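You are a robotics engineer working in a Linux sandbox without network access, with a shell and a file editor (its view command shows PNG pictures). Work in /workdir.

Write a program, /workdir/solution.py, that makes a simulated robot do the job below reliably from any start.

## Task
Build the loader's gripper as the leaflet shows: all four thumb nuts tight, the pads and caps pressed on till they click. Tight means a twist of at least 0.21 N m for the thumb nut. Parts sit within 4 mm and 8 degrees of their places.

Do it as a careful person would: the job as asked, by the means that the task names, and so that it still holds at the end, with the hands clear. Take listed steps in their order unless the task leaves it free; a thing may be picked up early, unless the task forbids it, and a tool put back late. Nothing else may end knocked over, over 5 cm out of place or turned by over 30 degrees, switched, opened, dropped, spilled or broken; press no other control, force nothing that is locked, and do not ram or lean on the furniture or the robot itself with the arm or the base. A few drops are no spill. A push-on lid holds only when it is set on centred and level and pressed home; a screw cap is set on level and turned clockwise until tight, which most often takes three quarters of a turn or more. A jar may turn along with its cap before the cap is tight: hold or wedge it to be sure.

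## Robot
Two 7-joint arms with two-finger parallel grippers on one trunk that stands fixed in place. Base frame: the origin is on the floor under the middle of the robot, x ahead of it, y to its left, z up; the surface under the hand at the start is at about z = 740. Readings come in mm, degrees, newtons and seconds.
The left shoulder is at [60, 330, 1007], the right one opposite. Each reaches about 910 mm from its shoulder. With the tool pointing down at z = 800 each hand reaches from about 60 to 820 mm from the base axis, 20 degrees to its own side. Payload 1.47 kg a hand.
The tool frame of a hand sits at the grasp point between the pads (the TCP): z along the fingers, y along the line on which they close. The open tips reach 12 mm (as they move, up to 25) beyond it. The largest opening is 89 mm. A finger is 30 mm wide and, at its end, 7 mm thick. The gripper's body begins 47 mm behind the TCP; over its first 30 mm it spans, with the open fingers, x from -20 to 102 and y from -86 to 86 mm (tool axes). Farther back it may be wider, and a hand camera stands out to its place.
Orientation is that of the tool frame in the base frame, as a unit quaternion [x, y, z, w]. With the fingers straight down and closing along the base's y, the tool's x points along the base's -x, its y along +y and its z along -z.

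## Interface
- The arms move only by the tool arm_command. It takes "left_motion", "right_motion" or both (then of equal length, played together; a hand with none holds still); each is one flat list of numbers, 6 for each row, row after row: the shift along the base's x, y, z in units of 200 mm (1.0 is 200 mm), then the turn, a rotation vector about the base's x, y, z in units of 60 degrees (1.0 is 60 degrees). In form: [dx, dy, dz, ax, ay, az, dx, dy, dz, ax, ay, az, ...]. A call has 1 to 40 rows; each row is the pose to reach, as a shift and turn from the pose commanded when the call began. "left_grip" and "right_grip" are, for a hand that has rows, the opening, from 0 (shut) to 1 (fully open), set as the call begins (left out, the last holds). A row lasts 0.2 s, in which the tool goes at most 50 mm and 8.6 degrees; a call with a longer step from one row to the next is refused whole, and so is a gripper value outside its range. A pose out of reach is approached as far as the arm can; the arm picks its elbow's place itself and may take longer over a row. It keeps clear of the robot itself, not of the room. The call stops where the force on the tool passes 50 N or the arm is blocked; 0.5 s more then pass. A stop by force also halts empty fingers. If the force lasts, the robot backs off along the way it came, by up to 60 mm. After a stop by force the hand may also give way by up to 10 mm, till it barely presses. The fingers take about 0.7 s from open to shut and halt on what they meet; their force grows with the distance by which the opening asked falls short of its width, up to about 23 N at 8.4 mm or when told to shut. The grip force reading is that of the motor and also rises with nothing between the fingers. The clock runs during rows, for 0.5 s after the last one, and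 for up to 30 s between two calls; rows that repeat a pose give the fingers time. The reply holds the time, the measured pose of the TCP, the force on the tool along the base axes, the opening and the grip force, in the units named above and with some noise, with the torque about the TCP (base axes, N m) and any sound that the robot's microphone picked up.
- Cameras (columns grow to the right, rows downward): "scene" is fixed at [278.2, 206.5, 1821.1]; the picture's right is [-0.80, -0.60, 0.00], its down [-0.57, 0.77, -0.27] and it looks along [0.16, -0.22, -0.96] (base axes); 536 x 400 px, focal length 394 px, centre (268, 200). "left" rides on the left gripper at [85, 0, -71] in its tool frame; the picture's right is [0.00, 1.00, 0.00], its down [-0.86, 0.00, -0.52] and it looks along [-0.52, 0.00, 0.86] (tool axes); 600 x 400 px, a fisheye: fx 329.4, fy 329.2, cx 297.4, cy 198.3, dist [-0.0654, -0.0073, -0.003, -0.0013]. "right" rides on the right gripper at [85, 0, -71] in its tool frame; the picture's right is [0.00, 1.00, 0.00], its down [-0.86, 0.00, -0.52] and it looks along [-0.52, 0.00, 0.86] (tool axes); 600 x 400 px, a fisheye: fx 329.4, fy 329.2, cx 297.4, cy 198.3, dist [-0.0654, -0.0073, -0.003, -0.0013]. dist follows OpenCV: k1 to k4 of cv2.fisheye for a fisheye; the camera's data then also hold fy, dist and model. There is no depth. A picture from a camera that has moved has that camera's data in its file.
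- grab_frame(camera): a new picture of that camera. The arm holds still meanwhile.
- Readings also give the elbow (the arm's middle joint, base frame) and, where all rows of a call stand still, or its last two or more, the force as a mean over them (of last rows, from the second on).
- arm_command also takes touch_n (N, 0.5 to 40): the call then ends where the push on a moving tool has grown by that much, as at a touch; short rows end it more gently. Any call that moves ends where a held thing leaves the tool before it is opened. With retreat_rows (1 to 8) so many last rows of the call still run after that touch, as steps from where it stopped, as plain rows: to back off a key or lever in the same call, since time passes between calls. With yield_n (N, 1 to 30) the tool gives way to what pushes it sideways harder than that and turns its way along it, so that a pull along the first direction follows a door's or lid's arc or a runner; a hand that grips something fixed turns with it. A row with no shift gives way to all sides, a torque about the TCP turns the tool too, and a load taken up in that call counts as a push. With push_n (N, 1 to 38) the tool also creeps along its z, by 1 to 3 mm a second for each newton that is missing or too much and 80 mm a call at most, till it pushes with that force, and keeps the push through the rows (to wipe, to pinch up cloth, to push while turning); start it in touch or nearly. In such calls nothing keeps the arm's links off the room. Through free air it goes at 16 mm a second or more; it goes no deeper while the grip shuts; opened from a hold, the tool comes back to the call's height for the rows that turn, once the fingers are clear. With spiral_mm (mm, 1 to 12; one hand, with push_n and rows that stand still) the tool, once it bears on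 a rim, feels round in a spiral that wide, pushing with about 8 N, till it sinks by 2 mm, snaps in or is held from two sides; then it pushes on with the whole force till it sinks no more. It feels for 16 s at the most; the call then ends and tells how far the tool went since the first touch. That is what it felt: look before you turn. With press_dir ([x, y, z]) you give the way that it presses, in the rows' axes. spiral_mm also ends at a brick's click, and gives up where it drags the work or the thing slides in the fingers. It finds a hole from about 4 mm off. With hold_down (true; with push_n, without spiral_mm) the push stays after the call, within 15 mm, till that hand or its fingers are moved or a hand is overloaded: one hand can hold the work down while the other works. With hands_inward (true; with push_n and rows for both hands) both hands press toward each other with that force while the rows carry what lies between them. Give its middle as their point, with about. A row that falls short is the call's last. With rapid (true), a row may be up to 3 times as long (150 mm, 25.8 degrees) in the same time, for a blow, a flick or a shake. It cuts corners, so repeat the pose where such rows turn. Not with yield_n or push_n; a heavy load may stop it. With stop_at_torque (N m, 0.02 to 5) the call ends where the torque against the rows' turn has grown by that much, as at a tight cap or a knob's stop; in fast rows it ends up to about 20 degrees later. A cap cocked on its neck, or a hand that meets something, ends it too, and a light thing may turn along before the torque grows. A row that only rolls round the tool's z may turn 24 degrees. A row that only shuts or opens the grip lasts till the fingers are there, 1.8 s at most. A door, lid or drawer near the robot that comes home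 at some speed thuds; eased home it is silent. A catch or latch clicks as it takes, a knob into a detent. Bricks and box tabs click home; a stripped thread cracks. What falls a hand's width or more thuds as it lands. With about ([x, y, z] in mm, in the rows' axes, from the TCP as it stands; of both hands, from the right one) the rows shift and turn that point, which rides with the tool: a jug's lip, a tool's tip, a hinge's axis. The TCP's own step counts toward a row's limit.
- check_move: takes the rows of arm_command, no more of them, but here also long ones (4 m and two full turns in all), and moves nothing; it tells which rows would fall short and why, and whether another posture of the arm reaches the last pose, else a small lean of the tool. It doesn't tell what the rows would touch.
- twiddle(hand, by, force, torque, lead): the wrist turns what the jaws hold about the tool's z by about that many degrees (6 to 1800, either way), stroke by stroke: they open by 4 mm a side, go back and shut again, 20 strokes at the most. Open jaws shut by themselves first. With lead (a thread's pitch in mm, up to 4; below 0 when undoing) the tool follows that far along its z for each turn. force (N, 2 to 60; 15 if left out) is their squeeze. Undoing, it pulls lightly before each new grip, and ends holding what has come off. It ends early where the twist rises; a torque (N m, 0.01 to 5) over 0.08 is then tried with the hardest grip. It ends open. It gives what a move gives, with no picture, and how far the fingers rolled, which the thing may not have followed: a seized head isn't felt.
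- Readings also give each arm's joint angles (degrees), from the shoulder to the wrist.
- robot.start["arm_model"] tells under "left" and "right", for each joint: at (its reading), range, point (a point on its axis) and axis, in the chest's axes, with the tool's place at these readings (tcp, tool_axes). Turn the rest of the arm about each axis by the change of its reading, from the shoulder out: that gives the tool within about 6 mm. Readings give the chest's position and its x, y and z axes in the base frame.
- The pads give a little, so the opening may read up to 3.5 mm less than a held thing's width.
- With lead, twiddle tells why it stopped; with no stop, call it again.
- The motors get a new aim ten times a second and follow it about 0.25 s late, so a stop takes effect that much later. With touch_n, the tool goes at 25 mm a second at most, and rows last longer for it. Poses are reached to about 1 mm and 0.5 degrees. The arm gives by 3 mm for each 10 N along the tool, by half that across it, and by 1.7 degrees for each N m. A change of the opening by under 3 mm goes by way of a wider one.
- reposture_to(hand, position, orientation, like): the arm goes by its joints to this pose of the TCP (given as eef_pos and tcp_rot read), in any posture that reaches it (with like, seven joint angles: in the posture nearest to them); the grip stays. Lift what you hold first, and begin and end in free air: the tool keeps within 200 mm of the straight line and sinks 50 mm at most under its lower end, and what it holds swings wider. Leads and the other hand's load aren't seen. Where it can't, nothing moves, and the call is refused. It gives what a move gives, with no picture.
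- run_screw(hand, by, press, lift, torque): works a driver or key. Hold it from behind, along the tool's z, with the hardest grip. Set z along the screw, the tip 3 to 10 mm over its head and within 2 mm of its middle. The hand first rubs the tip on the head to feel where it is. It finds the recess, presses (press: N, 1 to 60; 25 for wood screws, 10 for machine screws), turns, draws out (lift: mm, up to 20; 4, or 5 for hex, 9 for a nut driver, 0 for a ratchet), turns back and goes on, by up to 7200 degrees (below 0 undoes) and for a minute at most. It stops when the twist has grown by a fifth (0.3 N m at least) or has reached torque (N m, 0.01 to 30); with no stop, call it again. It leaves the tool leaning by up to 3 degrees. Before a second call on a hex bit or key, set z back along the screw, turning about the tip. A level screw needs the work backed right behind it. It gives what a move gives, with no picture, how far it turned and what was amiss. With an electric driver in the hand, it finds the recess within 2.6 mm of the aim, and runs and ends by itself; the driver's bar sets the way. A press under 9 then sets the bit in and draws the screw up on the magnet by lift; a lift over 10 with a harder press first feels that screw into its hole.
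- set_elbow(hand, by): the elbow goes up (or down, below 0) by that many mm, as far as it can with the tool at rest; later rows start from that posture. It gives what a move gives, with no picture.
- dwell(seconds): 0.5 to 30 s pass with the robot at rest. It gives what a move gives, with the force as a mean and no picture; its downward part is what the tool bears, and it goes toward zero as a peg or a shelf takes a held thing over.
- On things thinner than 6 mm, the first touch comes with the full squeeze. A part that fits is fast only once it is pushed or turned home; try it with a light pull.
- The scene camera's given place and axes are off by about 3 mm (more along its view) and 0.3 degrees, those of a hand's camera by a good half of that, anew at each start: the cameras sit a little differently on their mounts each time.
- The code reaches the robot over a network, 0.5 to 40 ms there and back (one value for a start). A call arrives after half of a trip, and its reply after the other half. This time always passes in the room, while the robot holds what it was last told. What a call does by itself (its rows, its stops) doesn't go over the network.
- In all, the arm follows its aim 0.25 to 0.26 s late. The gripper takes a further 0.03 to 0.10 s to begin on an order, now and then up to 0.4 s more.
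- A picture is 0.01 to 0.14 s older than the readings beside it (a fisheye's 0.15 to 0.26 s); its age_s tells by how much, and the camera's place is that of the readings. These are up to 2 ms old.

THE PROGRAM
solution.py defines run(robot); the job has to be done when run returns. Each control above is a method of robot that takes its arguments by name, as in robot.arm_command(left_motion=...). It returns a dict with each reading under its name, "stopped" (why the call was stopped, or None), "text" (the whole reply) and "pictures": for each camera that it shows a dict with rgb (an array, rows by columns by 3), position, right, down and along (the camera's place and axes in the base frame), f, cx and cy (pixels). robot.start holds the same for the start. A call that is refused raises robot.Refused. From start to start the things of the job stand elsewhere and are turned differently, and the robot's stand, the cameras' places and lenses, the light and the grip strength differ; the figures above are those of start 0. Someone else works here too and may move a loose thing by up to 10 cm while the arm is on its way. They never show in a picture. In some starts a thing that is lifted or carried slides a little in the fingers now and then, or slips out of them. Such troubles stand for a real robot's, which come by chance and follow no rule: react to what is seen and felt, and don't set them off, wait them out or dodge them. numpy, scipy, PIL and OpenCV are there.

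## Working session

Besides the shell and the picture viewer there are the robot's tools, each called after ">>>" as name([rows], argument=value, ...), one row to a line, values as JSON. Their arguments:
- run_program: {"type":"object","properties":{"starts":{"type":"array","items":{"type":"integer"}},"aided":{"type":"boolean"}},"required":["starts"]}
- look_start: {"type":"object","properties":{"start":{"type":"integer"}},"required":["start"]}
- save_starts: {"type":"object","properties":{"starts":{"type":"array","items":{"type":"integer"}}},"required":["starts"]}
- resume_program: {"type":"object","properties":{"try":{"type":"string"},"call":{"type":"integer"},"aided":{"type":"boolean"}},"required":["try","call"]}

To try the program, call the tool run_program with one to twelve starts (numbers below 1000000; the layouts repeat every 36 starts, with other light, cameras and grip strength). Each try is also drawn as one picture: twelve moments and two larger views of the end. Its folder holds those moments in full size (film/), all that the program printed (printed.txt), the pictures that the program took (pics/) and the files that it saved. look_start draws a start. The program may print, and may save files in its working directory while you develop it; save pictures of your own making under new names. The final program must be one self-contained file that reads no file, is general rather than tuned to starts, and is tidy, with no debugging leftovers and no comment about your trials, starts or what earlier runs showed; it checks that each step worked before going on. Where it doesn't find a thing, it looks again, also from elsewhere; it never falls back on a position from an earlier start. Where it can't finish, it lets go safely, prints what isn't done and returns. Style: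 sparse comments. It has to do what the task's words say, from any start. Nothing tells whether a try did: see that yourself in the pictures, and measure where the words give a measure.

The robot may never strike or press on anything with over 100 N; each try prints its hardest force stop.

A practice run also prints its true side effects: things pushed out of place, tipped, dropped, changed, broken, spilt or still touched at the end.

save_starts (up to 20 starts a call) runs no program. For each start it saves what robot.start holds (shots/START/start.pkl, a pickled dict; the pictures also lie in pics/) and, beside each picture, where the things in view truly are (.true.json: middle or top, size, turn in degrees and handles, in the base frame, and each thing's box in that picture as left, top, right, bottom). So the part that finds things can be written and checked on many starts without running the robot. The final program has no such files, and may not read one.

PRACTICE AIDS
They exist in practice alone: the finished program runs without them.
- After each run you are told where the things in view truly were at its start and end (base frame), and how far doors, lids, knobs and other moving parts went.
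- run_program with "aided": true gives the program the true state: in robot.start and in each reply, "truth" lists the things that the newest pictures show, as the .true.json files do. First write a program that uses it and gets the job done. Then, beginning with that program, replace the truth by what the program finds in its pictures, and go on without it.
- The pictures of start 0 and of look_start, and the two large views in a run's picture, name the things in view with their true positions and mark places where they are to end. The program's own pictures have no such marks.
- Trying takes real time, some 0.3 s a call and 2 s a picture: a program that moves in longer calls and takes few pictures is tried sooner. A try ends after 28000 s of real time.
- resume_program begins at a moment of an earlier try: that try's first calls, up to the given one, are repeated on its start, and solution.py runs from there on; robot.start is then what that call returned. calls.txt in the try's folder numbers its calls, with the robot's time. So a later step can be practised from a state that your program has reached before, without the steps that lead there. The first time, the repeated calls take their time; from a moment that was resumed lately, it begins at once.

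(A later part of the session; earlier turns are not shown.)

```bash
cd /workdir; cat src/l_job*
```

```text
# ---------------------------------------------------------------- handling one part

PITCH, TWIST = 1.25, 0.3
# tops: heights of the pins that it goes over; proud: how far above its seat it stops before it is screwed or pressed on
Step = namedtuple("Step", "kind seat tops proud", defaults=[0.0])


class Handler(Lookout):
    def choose(self, parts, seat):
        """One of these parts, a grip, and None if that takes it to its seat, else the holds that would."""
        finishers, options = self.finishers(parts[0], seat), []
        for part, hand in product(parts, self.hands):
            for grip in self.grips(hand, part):
                cost = min((c for c, h, hold in finishers if h is hand and np.allclose(hold, grip.hold, atol=0.1)), default=np.inf)
                options.append((grip.cost + min(cost, 30) + 0.5 * hand.parked, part, grip, None if cost < 30 else finishers))
        if min((option[0] for option in options), default=np.inf) > 40:
            options += [(grip.cost + 30, part, grip, finishers) for part in parts for grip in [self.rescue(part)] if grip]
        return min(options, key=lambda option: option[0], default=(0, parts[0], None, None))[1:]

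    def retake(self, part, seat):
        """Like `choose`, for a part that is on its pin already and is finished where it is."""
        part.T = raised(seat, part.T[2, 3] - seat[2, 3])
        if grips := [grip for hand in self.hands for grip in self.grips(hand, part, 4)]:
            return part, min(grips, key=lambda grip: grip.cost), None
        raise NoWay(f"the {part.kind} can't be reached on its pin")

    def close_on(self, hand, T, opening, width, slack):
        """Bring the fingers down beside a thing and shut them."""
        hand.unhindered(hand.line(hand.leaned(shifted(T, 42 * upward(T)), 1)))
        if hand.line(hand.leaned(T, 1), step=5, touch_n=4)["stopped"]:
            hand.by(45 * upward(T))
            raise Trouble("the fingers met something on their way down")
        hand.grip(0)
        if not max(width - 4 - slack, 3) < hand.opening() < width + 0.5 + slack:
            hand.grip(opening)
            hand.by(45 * upward(T))
            raise Trouble("the fingers missed")

    def pick(self, part, grip):
        hand, bench = grip.hand, self.bench
        G = inverse(part.T) @ grip.tool
        plain = np.allclose(G @ grip.hold, np.eye(4), atol=0.1) and tilt_of(part.T) < 1
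        self.failed.append(grip.tool)
        self.spread(hand, grip.opening)
        self.travel(hand, shifted(grip.tool, 58 * upward(grip.tool)))
        before = part.T  #DEV
        view = hand.look()
        shown = bench.study(view, part.centre(), 190, 1.2)
        show(view, [part.thing()] + bench.things(part), 'pre')  #DEV
        note('pre', part.kind, part.T[:3, 3], part.T[:3, 3] - before[:3, 3], heading(part.T[:, 0]))  #DEV
        if part not in shown and (part.seen_from > 200 or bench.in_sight(view, part) > 0.7):
            bench.distrust(part)
            raise Trouble(f"the {part.kind} isn't where it was")
        if bench.turned_over(view, part):
            part.T = flipped(part.solids, part.T)
            raise Trouble(f"the {part.kind} stands on its head")
        T = part.T @ G
        if self.cost(hand, T, grip.opening, bench.things(part), 4) == np.inf:
            raise Trouble(f"the {part.kind} needs another grip")
        self.close_on(hand, T, grip.opening, grip.width, 1 if plain else 10)
        hand.load, hand.hold, hand.width, part.doubt = part, grip.hold, hand.opening(), 0 if plain else 12
        self.failed.pop()
        bench.lose(part)
        if plain:
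            view = hand.look()
            part.T = fit([view], part.solids, part.T, part.play(1.5, 2), bench.things()).T
            hand.hold = inverse(view.tool) @ part.T
            show(view, [part.thing()], 'grip')  #DEV
            note('hold', hand.hold[:3, 3], grip.hold[:3, 3], turn_vector(hand.hold[:3, :3] @ G[:3, :3]))  #DEV

    def foot(self, hand):
        return (hand.tool() @ hand.hold)[2, 3]

    def holding_at(self, hand, S):
        """The tool pose that has the load at S, or leaning about its foot if the arm's reach demands it."""
        return hand.leaned(S @ inverse(hand.hold), 2, S[:3, 3])

    def sink(self, hand, S, marks, by, touch):
        """Lower the load toward S, and `by` beyond, till it bears; slowly near the marked heights."""
        z, way = (hand.aim @ hand.hold)[2, 3], []
        while z > S[2, 3] - by + 0.01:
            z -= min(z - S[2, 3] + by, np.clip(min(abs(z - mark) for mark in marks) - 2.5, 1, 3))
            way.append(self.holding_at(hand, raised(S, z - S[2, 3])))
        for done in range(0, len(way), 40):
            if hand.rows([offset(hand.aim, T) for T in way[done:done + 40]], touch_n=touch)["stopped"]:
                return

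    def check_slide(self, hand):
        """See whether the load has slid down between the fingers, and allow for it."""
        part, view = hand.load, hand.look()
        T = view.tool @ hand.hold
        hit = max((fit([view], part.solids, raised(T, -h), (0.15, 0.15, 1.5, 0, 0, 0), self.bench.built()) for h in (0, 2.5, 5, 7.5)), key=merit)
        note('slide', hit.T[:3, 3] - T[:3, 3], hit.support)  #DEV
        show(view, [(part.solids, hit.T)] + self.bench.built(), 'hand')  #DEV
        if hit.support > 0.45 and T[2, 3] - hit.T[2, 3] > 0.8:
            hand.hold = inverse(view.tool) @ raised(T, hit.T[2, 3] - T[2, 3])

    def over_pin(self, hand, step, S):
        """Hold a pad over its pin, and give its seat by a close picture: the lever swings away from a search by feel."""
        hand.line(self.holding_at(hand, raised(S, 16)), step=4)
        view = hand.look()
        view.covers.append((hand.load.solids, view.tool @ hand.hold))
        self.bench.refit_lever([view], min(self.bench.levers(), key=lambda p: apart(apply(p.T, [PAD_X, 0, 0]), S[:3, 3])), 2)
        note('over_pin', step.seat()[:3, 3] - S[:3, 3])  #DEV
        return pose(step.seat()[:3, 3], S[:3, :3])

    def insert(self, hand, step, S):
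        """Slide the held part down its pins."""
        tops, z = [TABLE + top for top in step.tops], S[2, 3] + step.proud
        hand.snapped, last = False, np.inf
        for aside in np.vstack([np.zeros((2, 2)), circle(0, 0, 1, 5)]):
            if step.kind == "jaw pad" and self.foot(hand) > z + 1.2:
                S = shifted(self.over_pin(hand, step, S), np.r_[aside, 0])
            self.sink(hand, S, tops + [z], 6 - step.proud, 8)
            note('SEAT', step.kind, self.foot(hand) - S[2, 3])  #DEV
            if self.foot(hand) > z + 1.2 and last == np.inf:
                self.check_slide(hand)
            now = self.foot(hand)
            if now < z + 1.2:
                hand.load.T = S
                return
            if now > last - 1 and step.kind != "jaw pad":
                hand.rows(np.zeros((3, 6)), push_n=12, spiral_mm=3)
                S = shifted(S, ((hand.tool() @ hand.hold)[:3, 3] - S[:3, 3]) * [1, 1, 0] * (self.foot(hand) < now - 1))
            last = now
        raise Trouble(f"the {step.kind} doesn't go onto its pins")

    def let_go(self, hand, spare=4):
        hand.load = None
        if hand.opening() < hand.width + spare:
            hand.grip(hand.width + 2 * spare)
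        hand.line(hand.leaned(shifted(hand.aim, 40 * upward(hand.aim))), step=15)

    def set_down(self, hand, finishers=()):
        part, S = hand.load, self.clearing(hand, finishers)
        note('clearing', S[:3, 3], tilt_of(S), 'tool', 180 - tilt_of(S @ inverse(hand.hold)))  #DEV
        self.travel(hand, raised(S, 15 + part.doubt) @ inverse(hand.hold))
        self.sink(hand, S, [S[2, 3]], 5 + part.doubt, 2.5)
        note('SET', self.foot(hand) - S[2, 3])  #DEV
        self.let_go(hand, 6)
        part.T, part.seen_from = flat(*S[:2, 3], TABLE, heading(S[:, 0])), np.inf
        self.bench.last_seen = apply(S, middle(part.solids))
        if not part.doubt:
            self.bench.loose.append(part)

    def make_room(self, part):
        """Free a part that can't be gripped: take a neighbour away, or slide the part to a better place."""
        if self.move_neighbour(part, 25):
            return
        if stroke := self.shove(part):
            self.push(part, *stroke)
        elif not self.move_neighbour(part, 90):
            self.bench.distrust(part)
            raise Trouble(f"the {part.kind} can't be reached where it lies")

    def move_neighbour(self, part, within):
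        P = apply(part.T, skin(part.solids))
        gaps = {p: gap(P, [p.thing()], within) for p in self.bench.loose if p is not part}
        for other in sorted((p for p in gaps if gaps[p] < within), key=gaps.get):
            plain = [grip for hand in self.hands for grip in self.grips(hand, other)]
            if grip := min(plain, key=lambda grip: grip.cost) if plain else self.rescue(other):
                note('neighbour', other.kind, other.T[:3, 3])  #DEV
                self.pick(other, grip)
                self.set_down(grip.hand)
                self.hunt(other.kind)
                return True
        return False

    def push(self, part, hand, T, shift, end):
        self.spread(hand, 0)
        self.travel(hand, raised(T, 50))
        before = part.T
        self.bench.study(hand.look(), part.centre(), 190, 1.2)
        if part not in self.bench.loose or not same_place(part.kind, before, part.T, 3):
            return
        self.failed.append(T)
        if not hand.line(T, step=5, touch_n=4)["stopped"]:
            hand.by(shift, step=5, touch_n=10)
            hand.by(-4 * unit(shift))
            part.T = end
        self.bench.lose(part)
        hand.line(hand.leaned(raised(hand.aim, 50)))

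    def wind_back(self, hand, nut):
        """Come down afresh beside a nut on its thread, with reach to spare and the wrist ready for strokes about its middle."""
        S = pose(nut.T[:3, 3] + 3 * UP)
        G = gripping(0, 0, heading(hand.outward(S[:3, 3])) + 255, 0, nut.kit.tips, nut.kit.width)
        T = hand.leaned(S @ G, 7, apply(S, middle(nut.solids[:1])))
        self.let_go(hand, 6)
        self.travel(hand, hand.leaned(raised(T, 40)))
        if hand.line(T, step=5, touch_n=4)["stopped"]:
            hand.by(40 * UP)
            raise Trouble("the fingers met something on their way down")

    def tighten(self, hand):
        nut, hand.load = hand.load, None
        self.bench.lose(nut)
        stretched = hand.slack(hand.aim) < 6
        for by in [300 if stretched else 1000] + 7 * [1000]:
            stopped = hand.call("twiddle", None, hand=hand.name, by=by, lead=PITCH, torque=TWIST)["stopped"] or ""
            if "twist" in stopped:
                return
            if stopped or stretched:
                self.wind_back(hand, nut)
        self.let_go(hand)
        raise Trouble("the thumb nut didn't come tight")

    def press(self, hand):
        S = hand.load.T
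        for force in (12, 18, 25, 32):
            if not hand.snapped:
                hand.by(-UP * (self.foot(hand) - S[2, 3] + 0.3 * force - 1), step=0.7, touch_n=force)
                note('PRESS', self.foot(hand) - S[2, 3], hand.snapped)  #DEV
        hand.line(self.holding_at(hand, S), step=1)
        if not hand.snapped:
            if not hand.by(7 * UP, step=1, touch_n=4)["stopped"]:
                raise Trouble(f"the {hand.load.kind} didn't click")
            hand.line(self.holding_at(hand, S), step=1)


# ---------------------------------------------------------------- the job

LEVER_YAW = 4.95


class Job(Handler):
    def steps(self):
        def at(x, y, z, yaw=0.0):
            return lambda: self.bench.base @ flat(x, y, z, yaw)

        def on(kind, side, x, y, z):
            post = apply(self.bench.base, [0, side * POST_Y, 0])
            return lambda: min((p.T for p in self.bench.fitted if p.kind == kind), key=lambda T: apart(T[:3, 3], post)) @ flat(x, y, z)

        def link(side):
            a, b = on("air cylinder", side, 67, side * 13, 22)()[:3, 3], on("finger lever", side, -32, 0, 12)()[:3, 3]
            note('pins', apart(a, b))  #DEV
            return flat(*(a + b) / 2, heading(b - a))

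        return [
            Step("slide rail", at(DOWEL_X, 0, PLATE, 90), [DOWEL_TOP]),
            Step("air cylinder", at(STUD_X, 0, PLATE), [STUD_TOP]),
            *(Step("thumb nut", at(STUD_X, s * STUD_Y, 44), [STUD_TOP], 7.8) for s in SIDES),
            *(Step("flanged bush", at(0, s * POST_Y, PLATE), [POST_TOP]) for s in SIDES),
            *(Step("finger lever", at(0, s * POST_Y, 42, -s * LEVER_YAW), [POST_TOP, 54]) for s in SIDES),
            *(Step("toggle link", lambda s=s: link(s), [71.4, 69.5]) for s in SIDES),
            *(Step("spacer sleeve", at(0, s * POST_Y, 54), [POST_TOP]) for s in SIDES),
            Step("cover plate", at(-14, 0, 72), [POST_TOP]),
            *(Step("thumb nut", at(0, s * POST_Y, 82), [POST_TOP], 8.8) for s in SIDES),
            *(Step("port cap", on("air cylinder", s, s * 22, 0, 32), [73.2], 5) for s in SIDES),
            *(Step("jaw pad", on("finger lever", s, PAD_X, 0, 12), [65.5], 5) for s in SIDES),
        ]

    def lever_seat(self, lever):
        side = np.sign((inverse(self.bench.base) @ lever.T)[1, 3])
        return self.bench.base @ flat(0, side * POST_Y, 42, -side * LEVER_YAW)

    def askew(self, lever):
        """How far the lever's tip is from its place."""
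        return apart(*(apply(T, [PAD_X, 0, 0]) for T in (lever.T, self.lever_seat(lever))))

    def nudge(self, lever):
        """Take a fitted lever by its long arm and swing it back to its place."""
        seat, options = self.lever_seat(lever), []
        things = [p.thing() for p in self.bench.loose] + [t for t in self.bench.built(lever) if t[0] is not SHAPES["jaw pad"]]
        for hand, x, yaw in product(self.hands, (110, 95, 60, 40), (0, 180)):
            G = gripping(x, 0, yaw, 0, 3, 22)
            cost, opening = self.opened(hand, lever.T @ G, 23, things)
            options.append((cost + self.cost(hand, seat @ G, 30, things) + 2 * hand.parked - x / 20, hand, lever.T @ G, opening))
        cost, hand, T, opening = min(options, key=lambda option: option[0])
        if cost == np.inf:
            raise NoWay("the finger lever can't be reached")
        self.spread(hand, opening)
        self.travel(hand, raised(T, 50))
        self.failed.append(T)
        self.close_on(hand, T, opening, 22, 3)
        self.failed.pop()
        way = offset(lever.T, seat)
        shares = np.linspace(0, 1, min(int(abs(way[5])) + 3, 40))[1:]
        hand.rows([offset(hand.aim, moved(T, way * share, lever.T[:3, 3])) for share in shares], touch_n=8)
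        hand.grip(30)
        hand.by(45 * UP, step=15)
        lever.T = seat

    def straighten(self, limit):
        for lever in 3 * self.bench.levers():
            if self.askew(lever) > limit:
                note('straighten', self.askew(lever))  #DEV
                with suppress(Trouble):
                    self.nudge(lever)
                self.bench.pictures = self.tour(self.busy())

    def attempt(self, step, trusting):
        """One go at a step; False if the part isn't seen in its seat after it."""
        bench, seat = self.bench, step.seat()
        parts = [p for p in bench.loose if p.kind == step.kind]
        if not parts:
            raise Missing(f"no {step.kind} is to be found")
        on_pin = [p for p in parts if any(same_place(p.kind, p.T, raised(seat, h), 2) for h in np.linspace(0, step.proud, 4))]
        if on_pin and not step.proud:
            part, hand, trusting = on_pin[0], self.busy(), True
            bench.lose(part)
        else:
            in_the_way = [p for p in parts if p.clearance(bench.built()) < 3]
            part, grip, finishers = self.retake(on_pin[0], seat) if on_pin else self.choose(in_the_way or parts, seat)
            if grip is None:
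                self.make_room(part)
                return False
            hand = grip.hand
            note('choose', part.kind, part.T[:3, 3], hand.name, finishers is None, grip.cost, grip.opening, 'tilt', 180 - tilt_of(grip.tool))  #DEV
            self.pick(part, grip)
            if finishers is not None:
                self.set_down(hand, finishers)
                return False
            if not on_pin:
                seat = self.seating(hand, part, hand.hold, seat)[1]
                self.travel(hand, self.holding_at(hand, raised(seat, TABLE + step.tops[0] + 14 - seat[2, 3])))
            self.insert(hand, step, seat)
            if step.proud:
                (self.tighten if step.kind == "thumb nut" else self.press)(hand)
            self.let_go(hand)
        bench.fitted.append(part)
        views = self.tour(hand)
        show(views[1], [part.thing()] + bench.built(part), 'done')  #DEV
        if not bench.seated(views, part) and not trusting:
            bench.lose(part)
            raise Unseen(f"the {part.kind} isn't seen in its seat")
        bench.pictures = views
        return True

    def mount(self, step):
        self.failed, trouble, trusting = [], None, False
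        for _ in range(20):
            try:
                for hand in self.hands:
                    if hand.load:
                        self.set_down(hand)
                self.hunt(step.kind)
                if step.kind in ("toggle link", "jaw pad"):
                    if trouble:
                        self.tour(self.busy())
                    self.straighten(4)
                if self.attempt(step, trusting):
                    return
            except Trouble as error:
                if isinstance(error, Missing) and isinstance(trouble, Missing):
                    raise
                trouble, trusting = error, trusting or isinstance(error, Unseen)
                note('TROUBLE', trouble)  #DEV
                print(f"Trying again: {trouble}.")
                if isinstance(error, Dropped):
                    hand = self.busy()
                    self.bench.last_seen = hand.aim[:3, 3]
                    hand.line(hand.leaned(raised(hand.aim, 50)))
        raise Trouble(f"the {step.kind} can't be fitted: {trouble or 'it gives no good grip'}")

    def withdraw(self):
        for hand in sorted(self.hands, key=lambda h: h.parked):
            try:
                if hand.load:
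                    self.set_down(hand)
                if not hand.parked:
                    self.park(hand)
            except Trouble as trouble:
                print(f"The {hand.name} hand stays where it is: {trouble}.")

    def in_place(self, step, part):
        """Whether the last pictures show a part where it belongs; covered ones were checked as they went on."""
        if part.kind == "finger lever":
            return self.bench.seated(self.bench.pictures, part) and self.askew(part) < 3.5
        part.T = pose(step.seat()[:3, 3], part.T[:3, :3])
        return not step.proud or self.bench.seated(self.bench.pictures, part)

    def build(self):
        steps = self.steps()
        try:
            for step in steps:
                if steps.index(step) < len(self.bench.fitted): continue  #DEV
                checkpoint(self, step.kind)  #DEV
                self.mount(step)
            checkpoint(self, 'end')  #DEV
            self.straighten(2)
        except Trouble as trouble:
            print(f"Stopped: {trouble}.")
        finally:
            self.withdraw()
        left = [step.kind for step in steps[len(self.bench.fitted):]]
        if left:
            print("Not fitted:", ", ".join(left))
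        elif amiss := [part.kind for step, part in zip(steps, self.bench.fitted) if not self.in_place(step, part)]:
            print("Fitted, but not seen in place at the end:", ", ".join(amiss))
        else:
            print("The gripper is built.")


def run(robot):
    job = Job(robot)
    try:
        job.survey()
    except Trouble as trouble:
        print(f"Nothing is fitted: {trouble}.")
        if job.bench:
            job.withdraw()
    else:
        job.build()
```

```bash
cd /workdir; cat src/k_lookout.py src/f_bench.py
```

```text
# ---------------------------------------------------------------- looking about

LOOKOUTS = [(s * X, Y, yaw) for X, Y, yaw in ((330, 0, 90), (150, -150, 150), (350, 120, 30), (380, -120, 0), (120, 60, 200))
            for s in SIDES]


class Lookout(Planner):
    def overview(self):
        """Find the fixture from afar; gives the pictures of both hands and of the scene."""
        pictures = self.robot.start["pictures"]
        for _ in range(4):
            scene = View(pictures["scene"], np.zeros(6))
            scene.table = table_colour(scene)
            views = [hand.view_of(pictures[hand.name]) for hand in self.hands] + [scene]
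            with suppress(Missing):
                self.bench = Bench(views)
                return views
            for hand in self.hands:
                hand.by([-20, 50 * hand.side, 10])
            time.sleep(0.5)
            pictures = {name: self.robot.grab_frame(camera=name)["pictures"][name] for name in pictures}
        raise Missing("the fixture isn't in sight")

    def survey(self):
        *views, scene = self.overview()
        bench = self.bench
        note('base', bench.base[:3, 3], heading(bench.base[:, 0]))  #DEV
        for _ in range(3):
            del views[2:]
            for hand in sorted(self.hands, key=lambda h: h.side * h.aim[1, 3]):
                bench.pictures = self.round_fixture(hand)
                views += bench.pictures
            bench.base, fixes, support = calibrate(views, bench.base)
            if support > 0.48:
                break
        else:
            raise Trouble("the fixture can't be made out from close by")
        note('base', bench.base[:3, 3], heading(bench.base[:, 0]))  #DEV
        for hand in self.hands:
            hand.fix = fixes[hand.name]
        bench.find_leaflet(views + [scene])
        for i, view in enumerate(views):
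            bench.study(view, bench.base[:3, 3], 600 if i < 2 else 320, 2.0)
        for kind in bench.missing():
            with suppress(Trouble):
                self.hunt(kind)

    def busy(self):
        return min(self.hands, key=lambda hand: hand.parked)

    def hand_for(self, p):
        return max(self.hands, key=lambda hand: min(hand.slack(aimed(*p, 0)), 60) + hand.side * p[1] / 5 - 15 * hand.parked)

    def pictures_from(self, hand, poses):
        self.spread(hand, 89)
        poses = sorted((T for T in poses if T is not None), key=lambda T: self.posture(hand, [hand.leaned(T)])[6])
        views = []
        for T in poses[::-1] if hand.angles()[6] > 0 else poses:
            with suppress(NoWay):
                self.travel(hand, T)
                views.append(hand.look())
        return views

    def round_fixture(self, hand):
        self.spread(hand, 89)
        p = apply(self.bench.base, [-5, 0, 165])
        return self.pictures_from(hand, [self.viewpoint(hand, p, yaw, 10, 55) for yaw in (45, 135, 225, 315)])

    def tour(self, hand):
        """Four pictures of the fixture, by which the levers and the parts around it are brought up to date."""
        views = self.round_fixture(hand)
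        for lever in self.bench.levers():
            if not self.bench.refit_lever(views, lever, 4):
                self.bench.refit_lever(views, lever, 50)
        for view in views:
            self.bench.study(view, self.bench.base[:3, 3], 320, 2.0)
        return views

    def around(self, p, height, yaws, pitch=0.0):
        hand = self.hand_for(p)
        self.spread(hand, 89)
        p = np.r_[p[:2], height]
        views = self.pictures_from(hand, [self.viewpoint(hand, p, yaw(hand), pitch) for yaw in yaws])
        for view in views:
            self.bench.study(view, p, 2 * (height - TABLE), 1.5 if height < 920 else 2.0)
        return views

    def hunt(self, kind):
        """Look for a missing part, first where it was last seen, then farther and farther from there."""
        bench = self.bench
        near = bench.base[:3, 3] if bench.last_seen is None else bench.last_seen
        places = [(apart(near, p), p, 980, [lambda hand, yaw=yaw: -hand.side * yaw], 12)
                  for X, Y, yaw in LOOKOUTS for p in [apply(bench.base, [X, Y, 0])]]
        places.append((0, near, 910, [lambda hand, yaw=yaw: yaw + heading(hand.outward(near)) for yaw in (110, 250)], 0))
        places.append((gap(np.r_[near[:2], TABLE][None], bench.built(), 500) - 60,))
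        views, tried, toured = [], [], False
        for _, *place in sorted(places, key=lambda place: place[0]):
            if kind not in bench.missing():
                return
            note('hunt', kind, place[:1])  #DEV
            views += self.around(*place) if place else self.tour(next(h for h in self.hands if h.name == bench.pictures[0].name))
            toured |= not place
            clues = [Clue(view, bench, kind) for view in views] if kind in bench.missing() else []
            for spot in suspects(clues, kind)[:3]:
                fresh = all(apart(spot, p) > 25 for p in tried)
                if kind in bench.missing() and fresh and (toured or gap(spot[None], bench.built(), 100) >= 100):
                    tried.append(spot)
                    self.locate(kind, spot, clues)

    def locate(self, kind, spot, clues):
        """Take close pictures of a suspect place, and list the part if it lies there."""
        bench, solids = self.bench, SHAPES[kind]
        note('suspect', spot)  #DEV
        height = spot[2] + 85 + 0.25 * np.ptp(corners_of(solids), axis=0).max()
        views = self.around(spot, height, [lambda hand, yaw=yaw: yaw + heading(hand.outward(spot)) for yaw in (60, 180, 300)])
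        T = pose_of(clues + [Clue(view, bench, kind) for view in views], bench, kind, spot) if kind in bench.missing() else None
        if T is None:
            return
        if tilt_of(T) < 4:
            T = moved(T, np.r_[0, 0, 0, turning(T[:3, 2], UP)], apply(T, middle(solids)))
            T = raised(T, (TABLE - T[2, 3]) * (abs(TABLE - T[2, 3]) < 2.5))
        bench.loose.append(Part(kind, T, 150))
        for view in views: show(view, [(solids, T)], 'stray')  #DEV


# ---------------------------------------------------------------- what is where on the bench

class Trouble(Exception):
    """A step didn't work out; it may be tried afresh."""


class Refusal(Trouble):
    """The robot wouldn't take a call."""


class NoWay(Trouble):
    """The arm can't get there without touching something."""


class Dropped(Trouble):
    """The held part has left the fingers."""


class Missing(Trouble):
    """A search of the whole bench hasn't turned the part up."""


class Unseen(Trouble):
    """A part felt right, but the pictures don't show it in its seat."""


class Part:
    """`seen_from`: the distance of the picture that gave its pose; `doubt`: how far it may stick out of its hold."""

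    def __init__(self, kind, T, seen_from=np.inf):
        self.kind, self.T, self.seen_from, self.doubt = kind, T, seen_from, 0.0
        self.solids, self.kit = SHAPES[kind], KIT[kind]

    def thing(self):
        return self.solids, self.T

    def centre(self):
        return apply(self.T, middle(self.solids))

    def clearance(self, things):
        return gap(apply(self.T, skin(self.solids)), things)

    def overlaps(self, other):
        return apart(self.centre(), other.centre()) < 12 or self.clearance([other.thing()]) < -2

    def play(self, shift, spin, rise=0.0):
        return shift, shift, rise, 0, 0, spin * bool(self.kit.period or 20 < tilt_of(self.T) < 160)


def flipped(solids, T, way=(180, 0, 0)):
    """The pose turned over about the middle of the part's body."""
    centre = middle(solids if solids[0].round_as else solids[:1])
    return T @ pose(centre, turn(way)) @ pose(-centre)


class Bench:
    def __init__(self, views):
        self.loose, self.fitted, self.pictures, self.misleading, self.last_seen = [], [], [], [], None
        plans = [Plan(v, v.table, (150, -700), (1350, 700), 3.0) for v in views]
        hits = [T for p in plans for _, T in p.find("fixture", FIXTURE, [np.eye(4)], [range(-105, -70, 5)], anywhere=True)[:1]]
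        hit = best_fit(views, FIXTURE, hits, ON_TABLE) if hits else None
        if not hit or hit.support < 0.35:
            raise Missing("the fixture isn't in sight")
        self.base = hit.T
        self.find_leaflet(views)

    def find_leaflet(self, views):
        plans = [Plan(v, v.table, (150, -700), (1350, 700), 4.0) for v in views]
        bare = np.float32(np.any([p.masks["table"] for p in plans], axis=0))
        foot, play = [block(0, 100, -215, 215, 0, 0.1)], np.array([28, 70])
        _, self.leaflet = max((plans[0].slide(foot, self.base @ flat(0, 230, 0, yaw), 1 - bare, bare, play)
                               for yaw in range(66, 115, 2)), key=lambda hit: hit[0])

    def built(self, without=None):
        return [(FIXTURE, self.base)] + [p.thing() for p in self.fitted if p is not without]

    def things(self, without=None):
        return self.built(without) + [(LEAFLET, self.leaflet)] + [p.thing() for p in self.loose if p is not without]

    def upright(self):
        return [(LEAFLET, self.leaflet), (WALLS, self.base)]

    def obstacles(self, without=None):
        return self.things(without) + [(WALLS, self.base)]

    def on_table(self, p, margin=0.0):
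        return TABLE_TOP.distance(apply(inverse(self.base), p)) < -margin

    def in_sight(self, view, part):
        """The share of the part that this picture can show."""
        X = apply(part.T, np.vstack([s.points[::2] for s in part.solids]))
        ok = view.inside(view.project(X), 8) & ~view.hidden(X, view.covers, 1.0)
        return float((ok & ~view.hidden(X, self.things(part), -0.5)).mean())

    def confirm(self, plan, part):
        """Refit a loose part in this picture; False if it isn't there."""
        view, others = plan.view, self.things(part)
        far = np.linalg.norm(part.centre() - view.eye)
        reaches = (10, 6, 3, 2, 1.5) if far < 0.7 * part.seen_from else (4, 2, 1.5)
        T, support, _ = fit([view], part.solids, part.T, part.play(5, 5), others, reaches)
        if support < 0.5 or plan.share(part.kind, part.solids, T, others) < 0.4:
            return False
        if far < 1.3 * part.seen_from:
            part.T, part.seen_from = T, far
        return True

    def study(self, view, centre, radius, step):
        """Bring the list of loose parts up to date around a point; gives those that the picture shows."""
        plan = Plan(view, view.table, centre[:2] - radius, centre[:2] + radius, step)
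        shown = []
        for part in [p for p in self.loose if np.abs(p.centre() - centre)[:2].max() < radius - 40]:
            sight = self.in_sight(view, part)
            if sight > 0.45 and self.confirm(plan, part):
                shown.append(part)
            elif sight > 0.8 and np.linalg.norm(part.centre() - view.eye) < max(1.5 * part.seen_from, 350):
                note('gone', part.kind, part.T[:3, 3])  #DEV
                self.lose(part)
        for kind, kit in KIT.items():
            if sum(p.kind == kind for p in self.fitted) == kit.count:
                continue
            yaws = np.arange(0, kit.period, 5 if kind == "finger lever" else 10) if kit.period else [0]
            for score, T in plan.find(kind, SHAPES[kind], [np.eye(4)], [yaws], self.things()):
                part = Part(kind, T, np.linalg.norm(T[:3, 3] - view.eye))
                twins = [T, T @ flat(0, 0, 0, 180)] if kind == "cover plate" else [T]
                part.T, support, _ = best_fit([view], part.solids, twins, part.play(20, 20), self.things(), (8, 5, 3, 2, 1.5))
                rivals = [p for p in self.loose if part.overlaps(p)]
                if any(p in shown or p.seen_from < part.seen_from for p in rivals):
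                    continue
                needed = 0.8 if any(apart(part.centre(), p) < 12 for p in self.misleading) else max(0.6, 1.25 - score)
                if score > 0.4 and support > needed and self.in_sight(view, part) > 0.6 and self.on_table(part.centre(), 10):
                    note('new', kind, part.T[:3, 3], heading(part.T[:, 0]), score, support, len(rivals))  #DEV
                    self.loose = [p for p in self.loose if p not in rivals] + [part]
                    shown.append(part)
        return shown

    def lose(self, part):
        self.loose, self.fitted = ([p for p in parts if p is not part] for parts in (self.loose, self.fitted))
        self.last_seen = part.centre()

    def distrust(self, part):
        self.lose(part)
        self.misleading.append(part.centre())

    def turned_over(self, view, part):
        """Whether a round part that was taken to be upright stands on its head."""
        if part.kit.period or part.kit.reversible or tilt_of(part.T) > 1:
            return False
        hits = [fit([view], part.solids, T, part.play(2, 0), self.things(part)) for T in (part.T, flipped(part.solids, part.T))]
        note('over', part.kind, [round(merit(h)) for h in hits])  #DEV
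        return merit(hits[1]) > merit(hits[0]) + 3

    def seated(self, views, part):
        """Whether the pictures show a part at its pose, which is brought up to date."""
        hit = max((fit(views, part.solids, raised(part.T, h), part.play(0.7, 2, 1), self.things(part)) for h in (0, 3, 6)), key=merit)
        shift = hit.T[:3, 3] - part.T[:3, 3]
        note('seated', part.kind, shift, (inverse(self.base) @ hit.T)[:2, 3], heading((inverse(self.base) @ hit.T)[:, 0]), hit.support, hit.count)  #DEV
        if hit.support < 0.5 or abs(shift[2]) > 2.8 or np.hypot(*shift[:2]) > 2.5:
            return False
        part.T = raised(hit.T, -shift[2])
        return True

    def levers(self):
        return [p for p in self.fitted if p.kind == "finger lever"]

    def refit_lever(self, views, lever, within):
        """Find a fitted lever's swing, up to so many degrees from what it was; False if the pictures don't show it."""
        hit = max((fit(views, lever.solids, lever.T @ flat(0, 0, 0, angle), (0.3, 0.3, 0, 0, 0, 2), self.things(lever),
                       (4, 2, 1.5), pivot=lever.T[:3, 3]) for angle in range(-within, within + 1, 2)), key=merit)
        note('lever', (inverse(self.base) @ hit.T)[:2, 3], heading((inverse(self.base) @ hit.T)[:, 0]), hit.support)  #DEV
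        if hit.support > 0.45:
            lever.T = hit.T
        return hit.support > 0.45

    def missing(self):
        return [kind for kind, kit in KIT.items() if sum(p.kind == kind for p in self.loose + self.fitted) < kit.count]


def calibrate(views, base):
    """Fit the fixture's pose and both hand cameras' errors together; also gives the share of its edges that is found."""
    guesses = [shifted(base, [x, y, 0]) for x, y in product(range(-16, 17, 8), repeat=2)]
    base, names = best_fit(views[::2], FIXTURE, guesses, ON_TABLE, (), (9, 5, 3)).T, sorted({v.name for v in views})
    prior = np.array([5, 5, 2] + [1.8, 1.8, 1.8, 0.2, 0.2, 0.2] * len(names))
    scatter = [4, 4, 0.2] + [3, 3, 3, 0, 0, 0] * len(names)

    def place(x):
        for view in views:
            view.correct(x[3 + 6 * names.index(view.name):][:6])
        return moved(base, np.r_[x[:2], 0, 0, 0, x[2]], base[:3, 3])

    def settle(x):
        for reach in (14, 9, 6, 6, 4, 4, 2.5, 1.5, 1.5):
            T, seen = place(x), []
            for view in views:
                P, t = view.edges(FIXTURE, T)
                if len(P) > 3:
                    seen.append((view, P, *view.search(apply(T, P), t @ T[:3, :3].T, reach)))

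            def residuals(y):
                M = place(y)
                return np.concatenate([((v.project(apply(M, P)) - q) * n).sum(1) for v, P, q, n, _ in seen])

            x, _, _ = solve(residuals, np.concatenate([s[-1] for s in seen]) * 0.3, x, prior, reach / 3)
        T = place(x)
        return min(fit([v for v in views if v.name == name], FIXTURE, T, ON_TABLE, (), (1.5,)).support for name in names), x

    random, (support, x) = np.random.default_rng(0), settle(0 * prior)
    for _ in range(25):
        if support < 0.62:
            note('recalibrate', support)  #DEV
            support, x = max((support, x), settle(random.normal(0, scatter)), key=lambda hit: hit[0])
    note('calibrated', x, support)  #DEV
    return place(x), {name: x[3 + 6 * i:][:6] for i, name in enumerate(names)}, support
```

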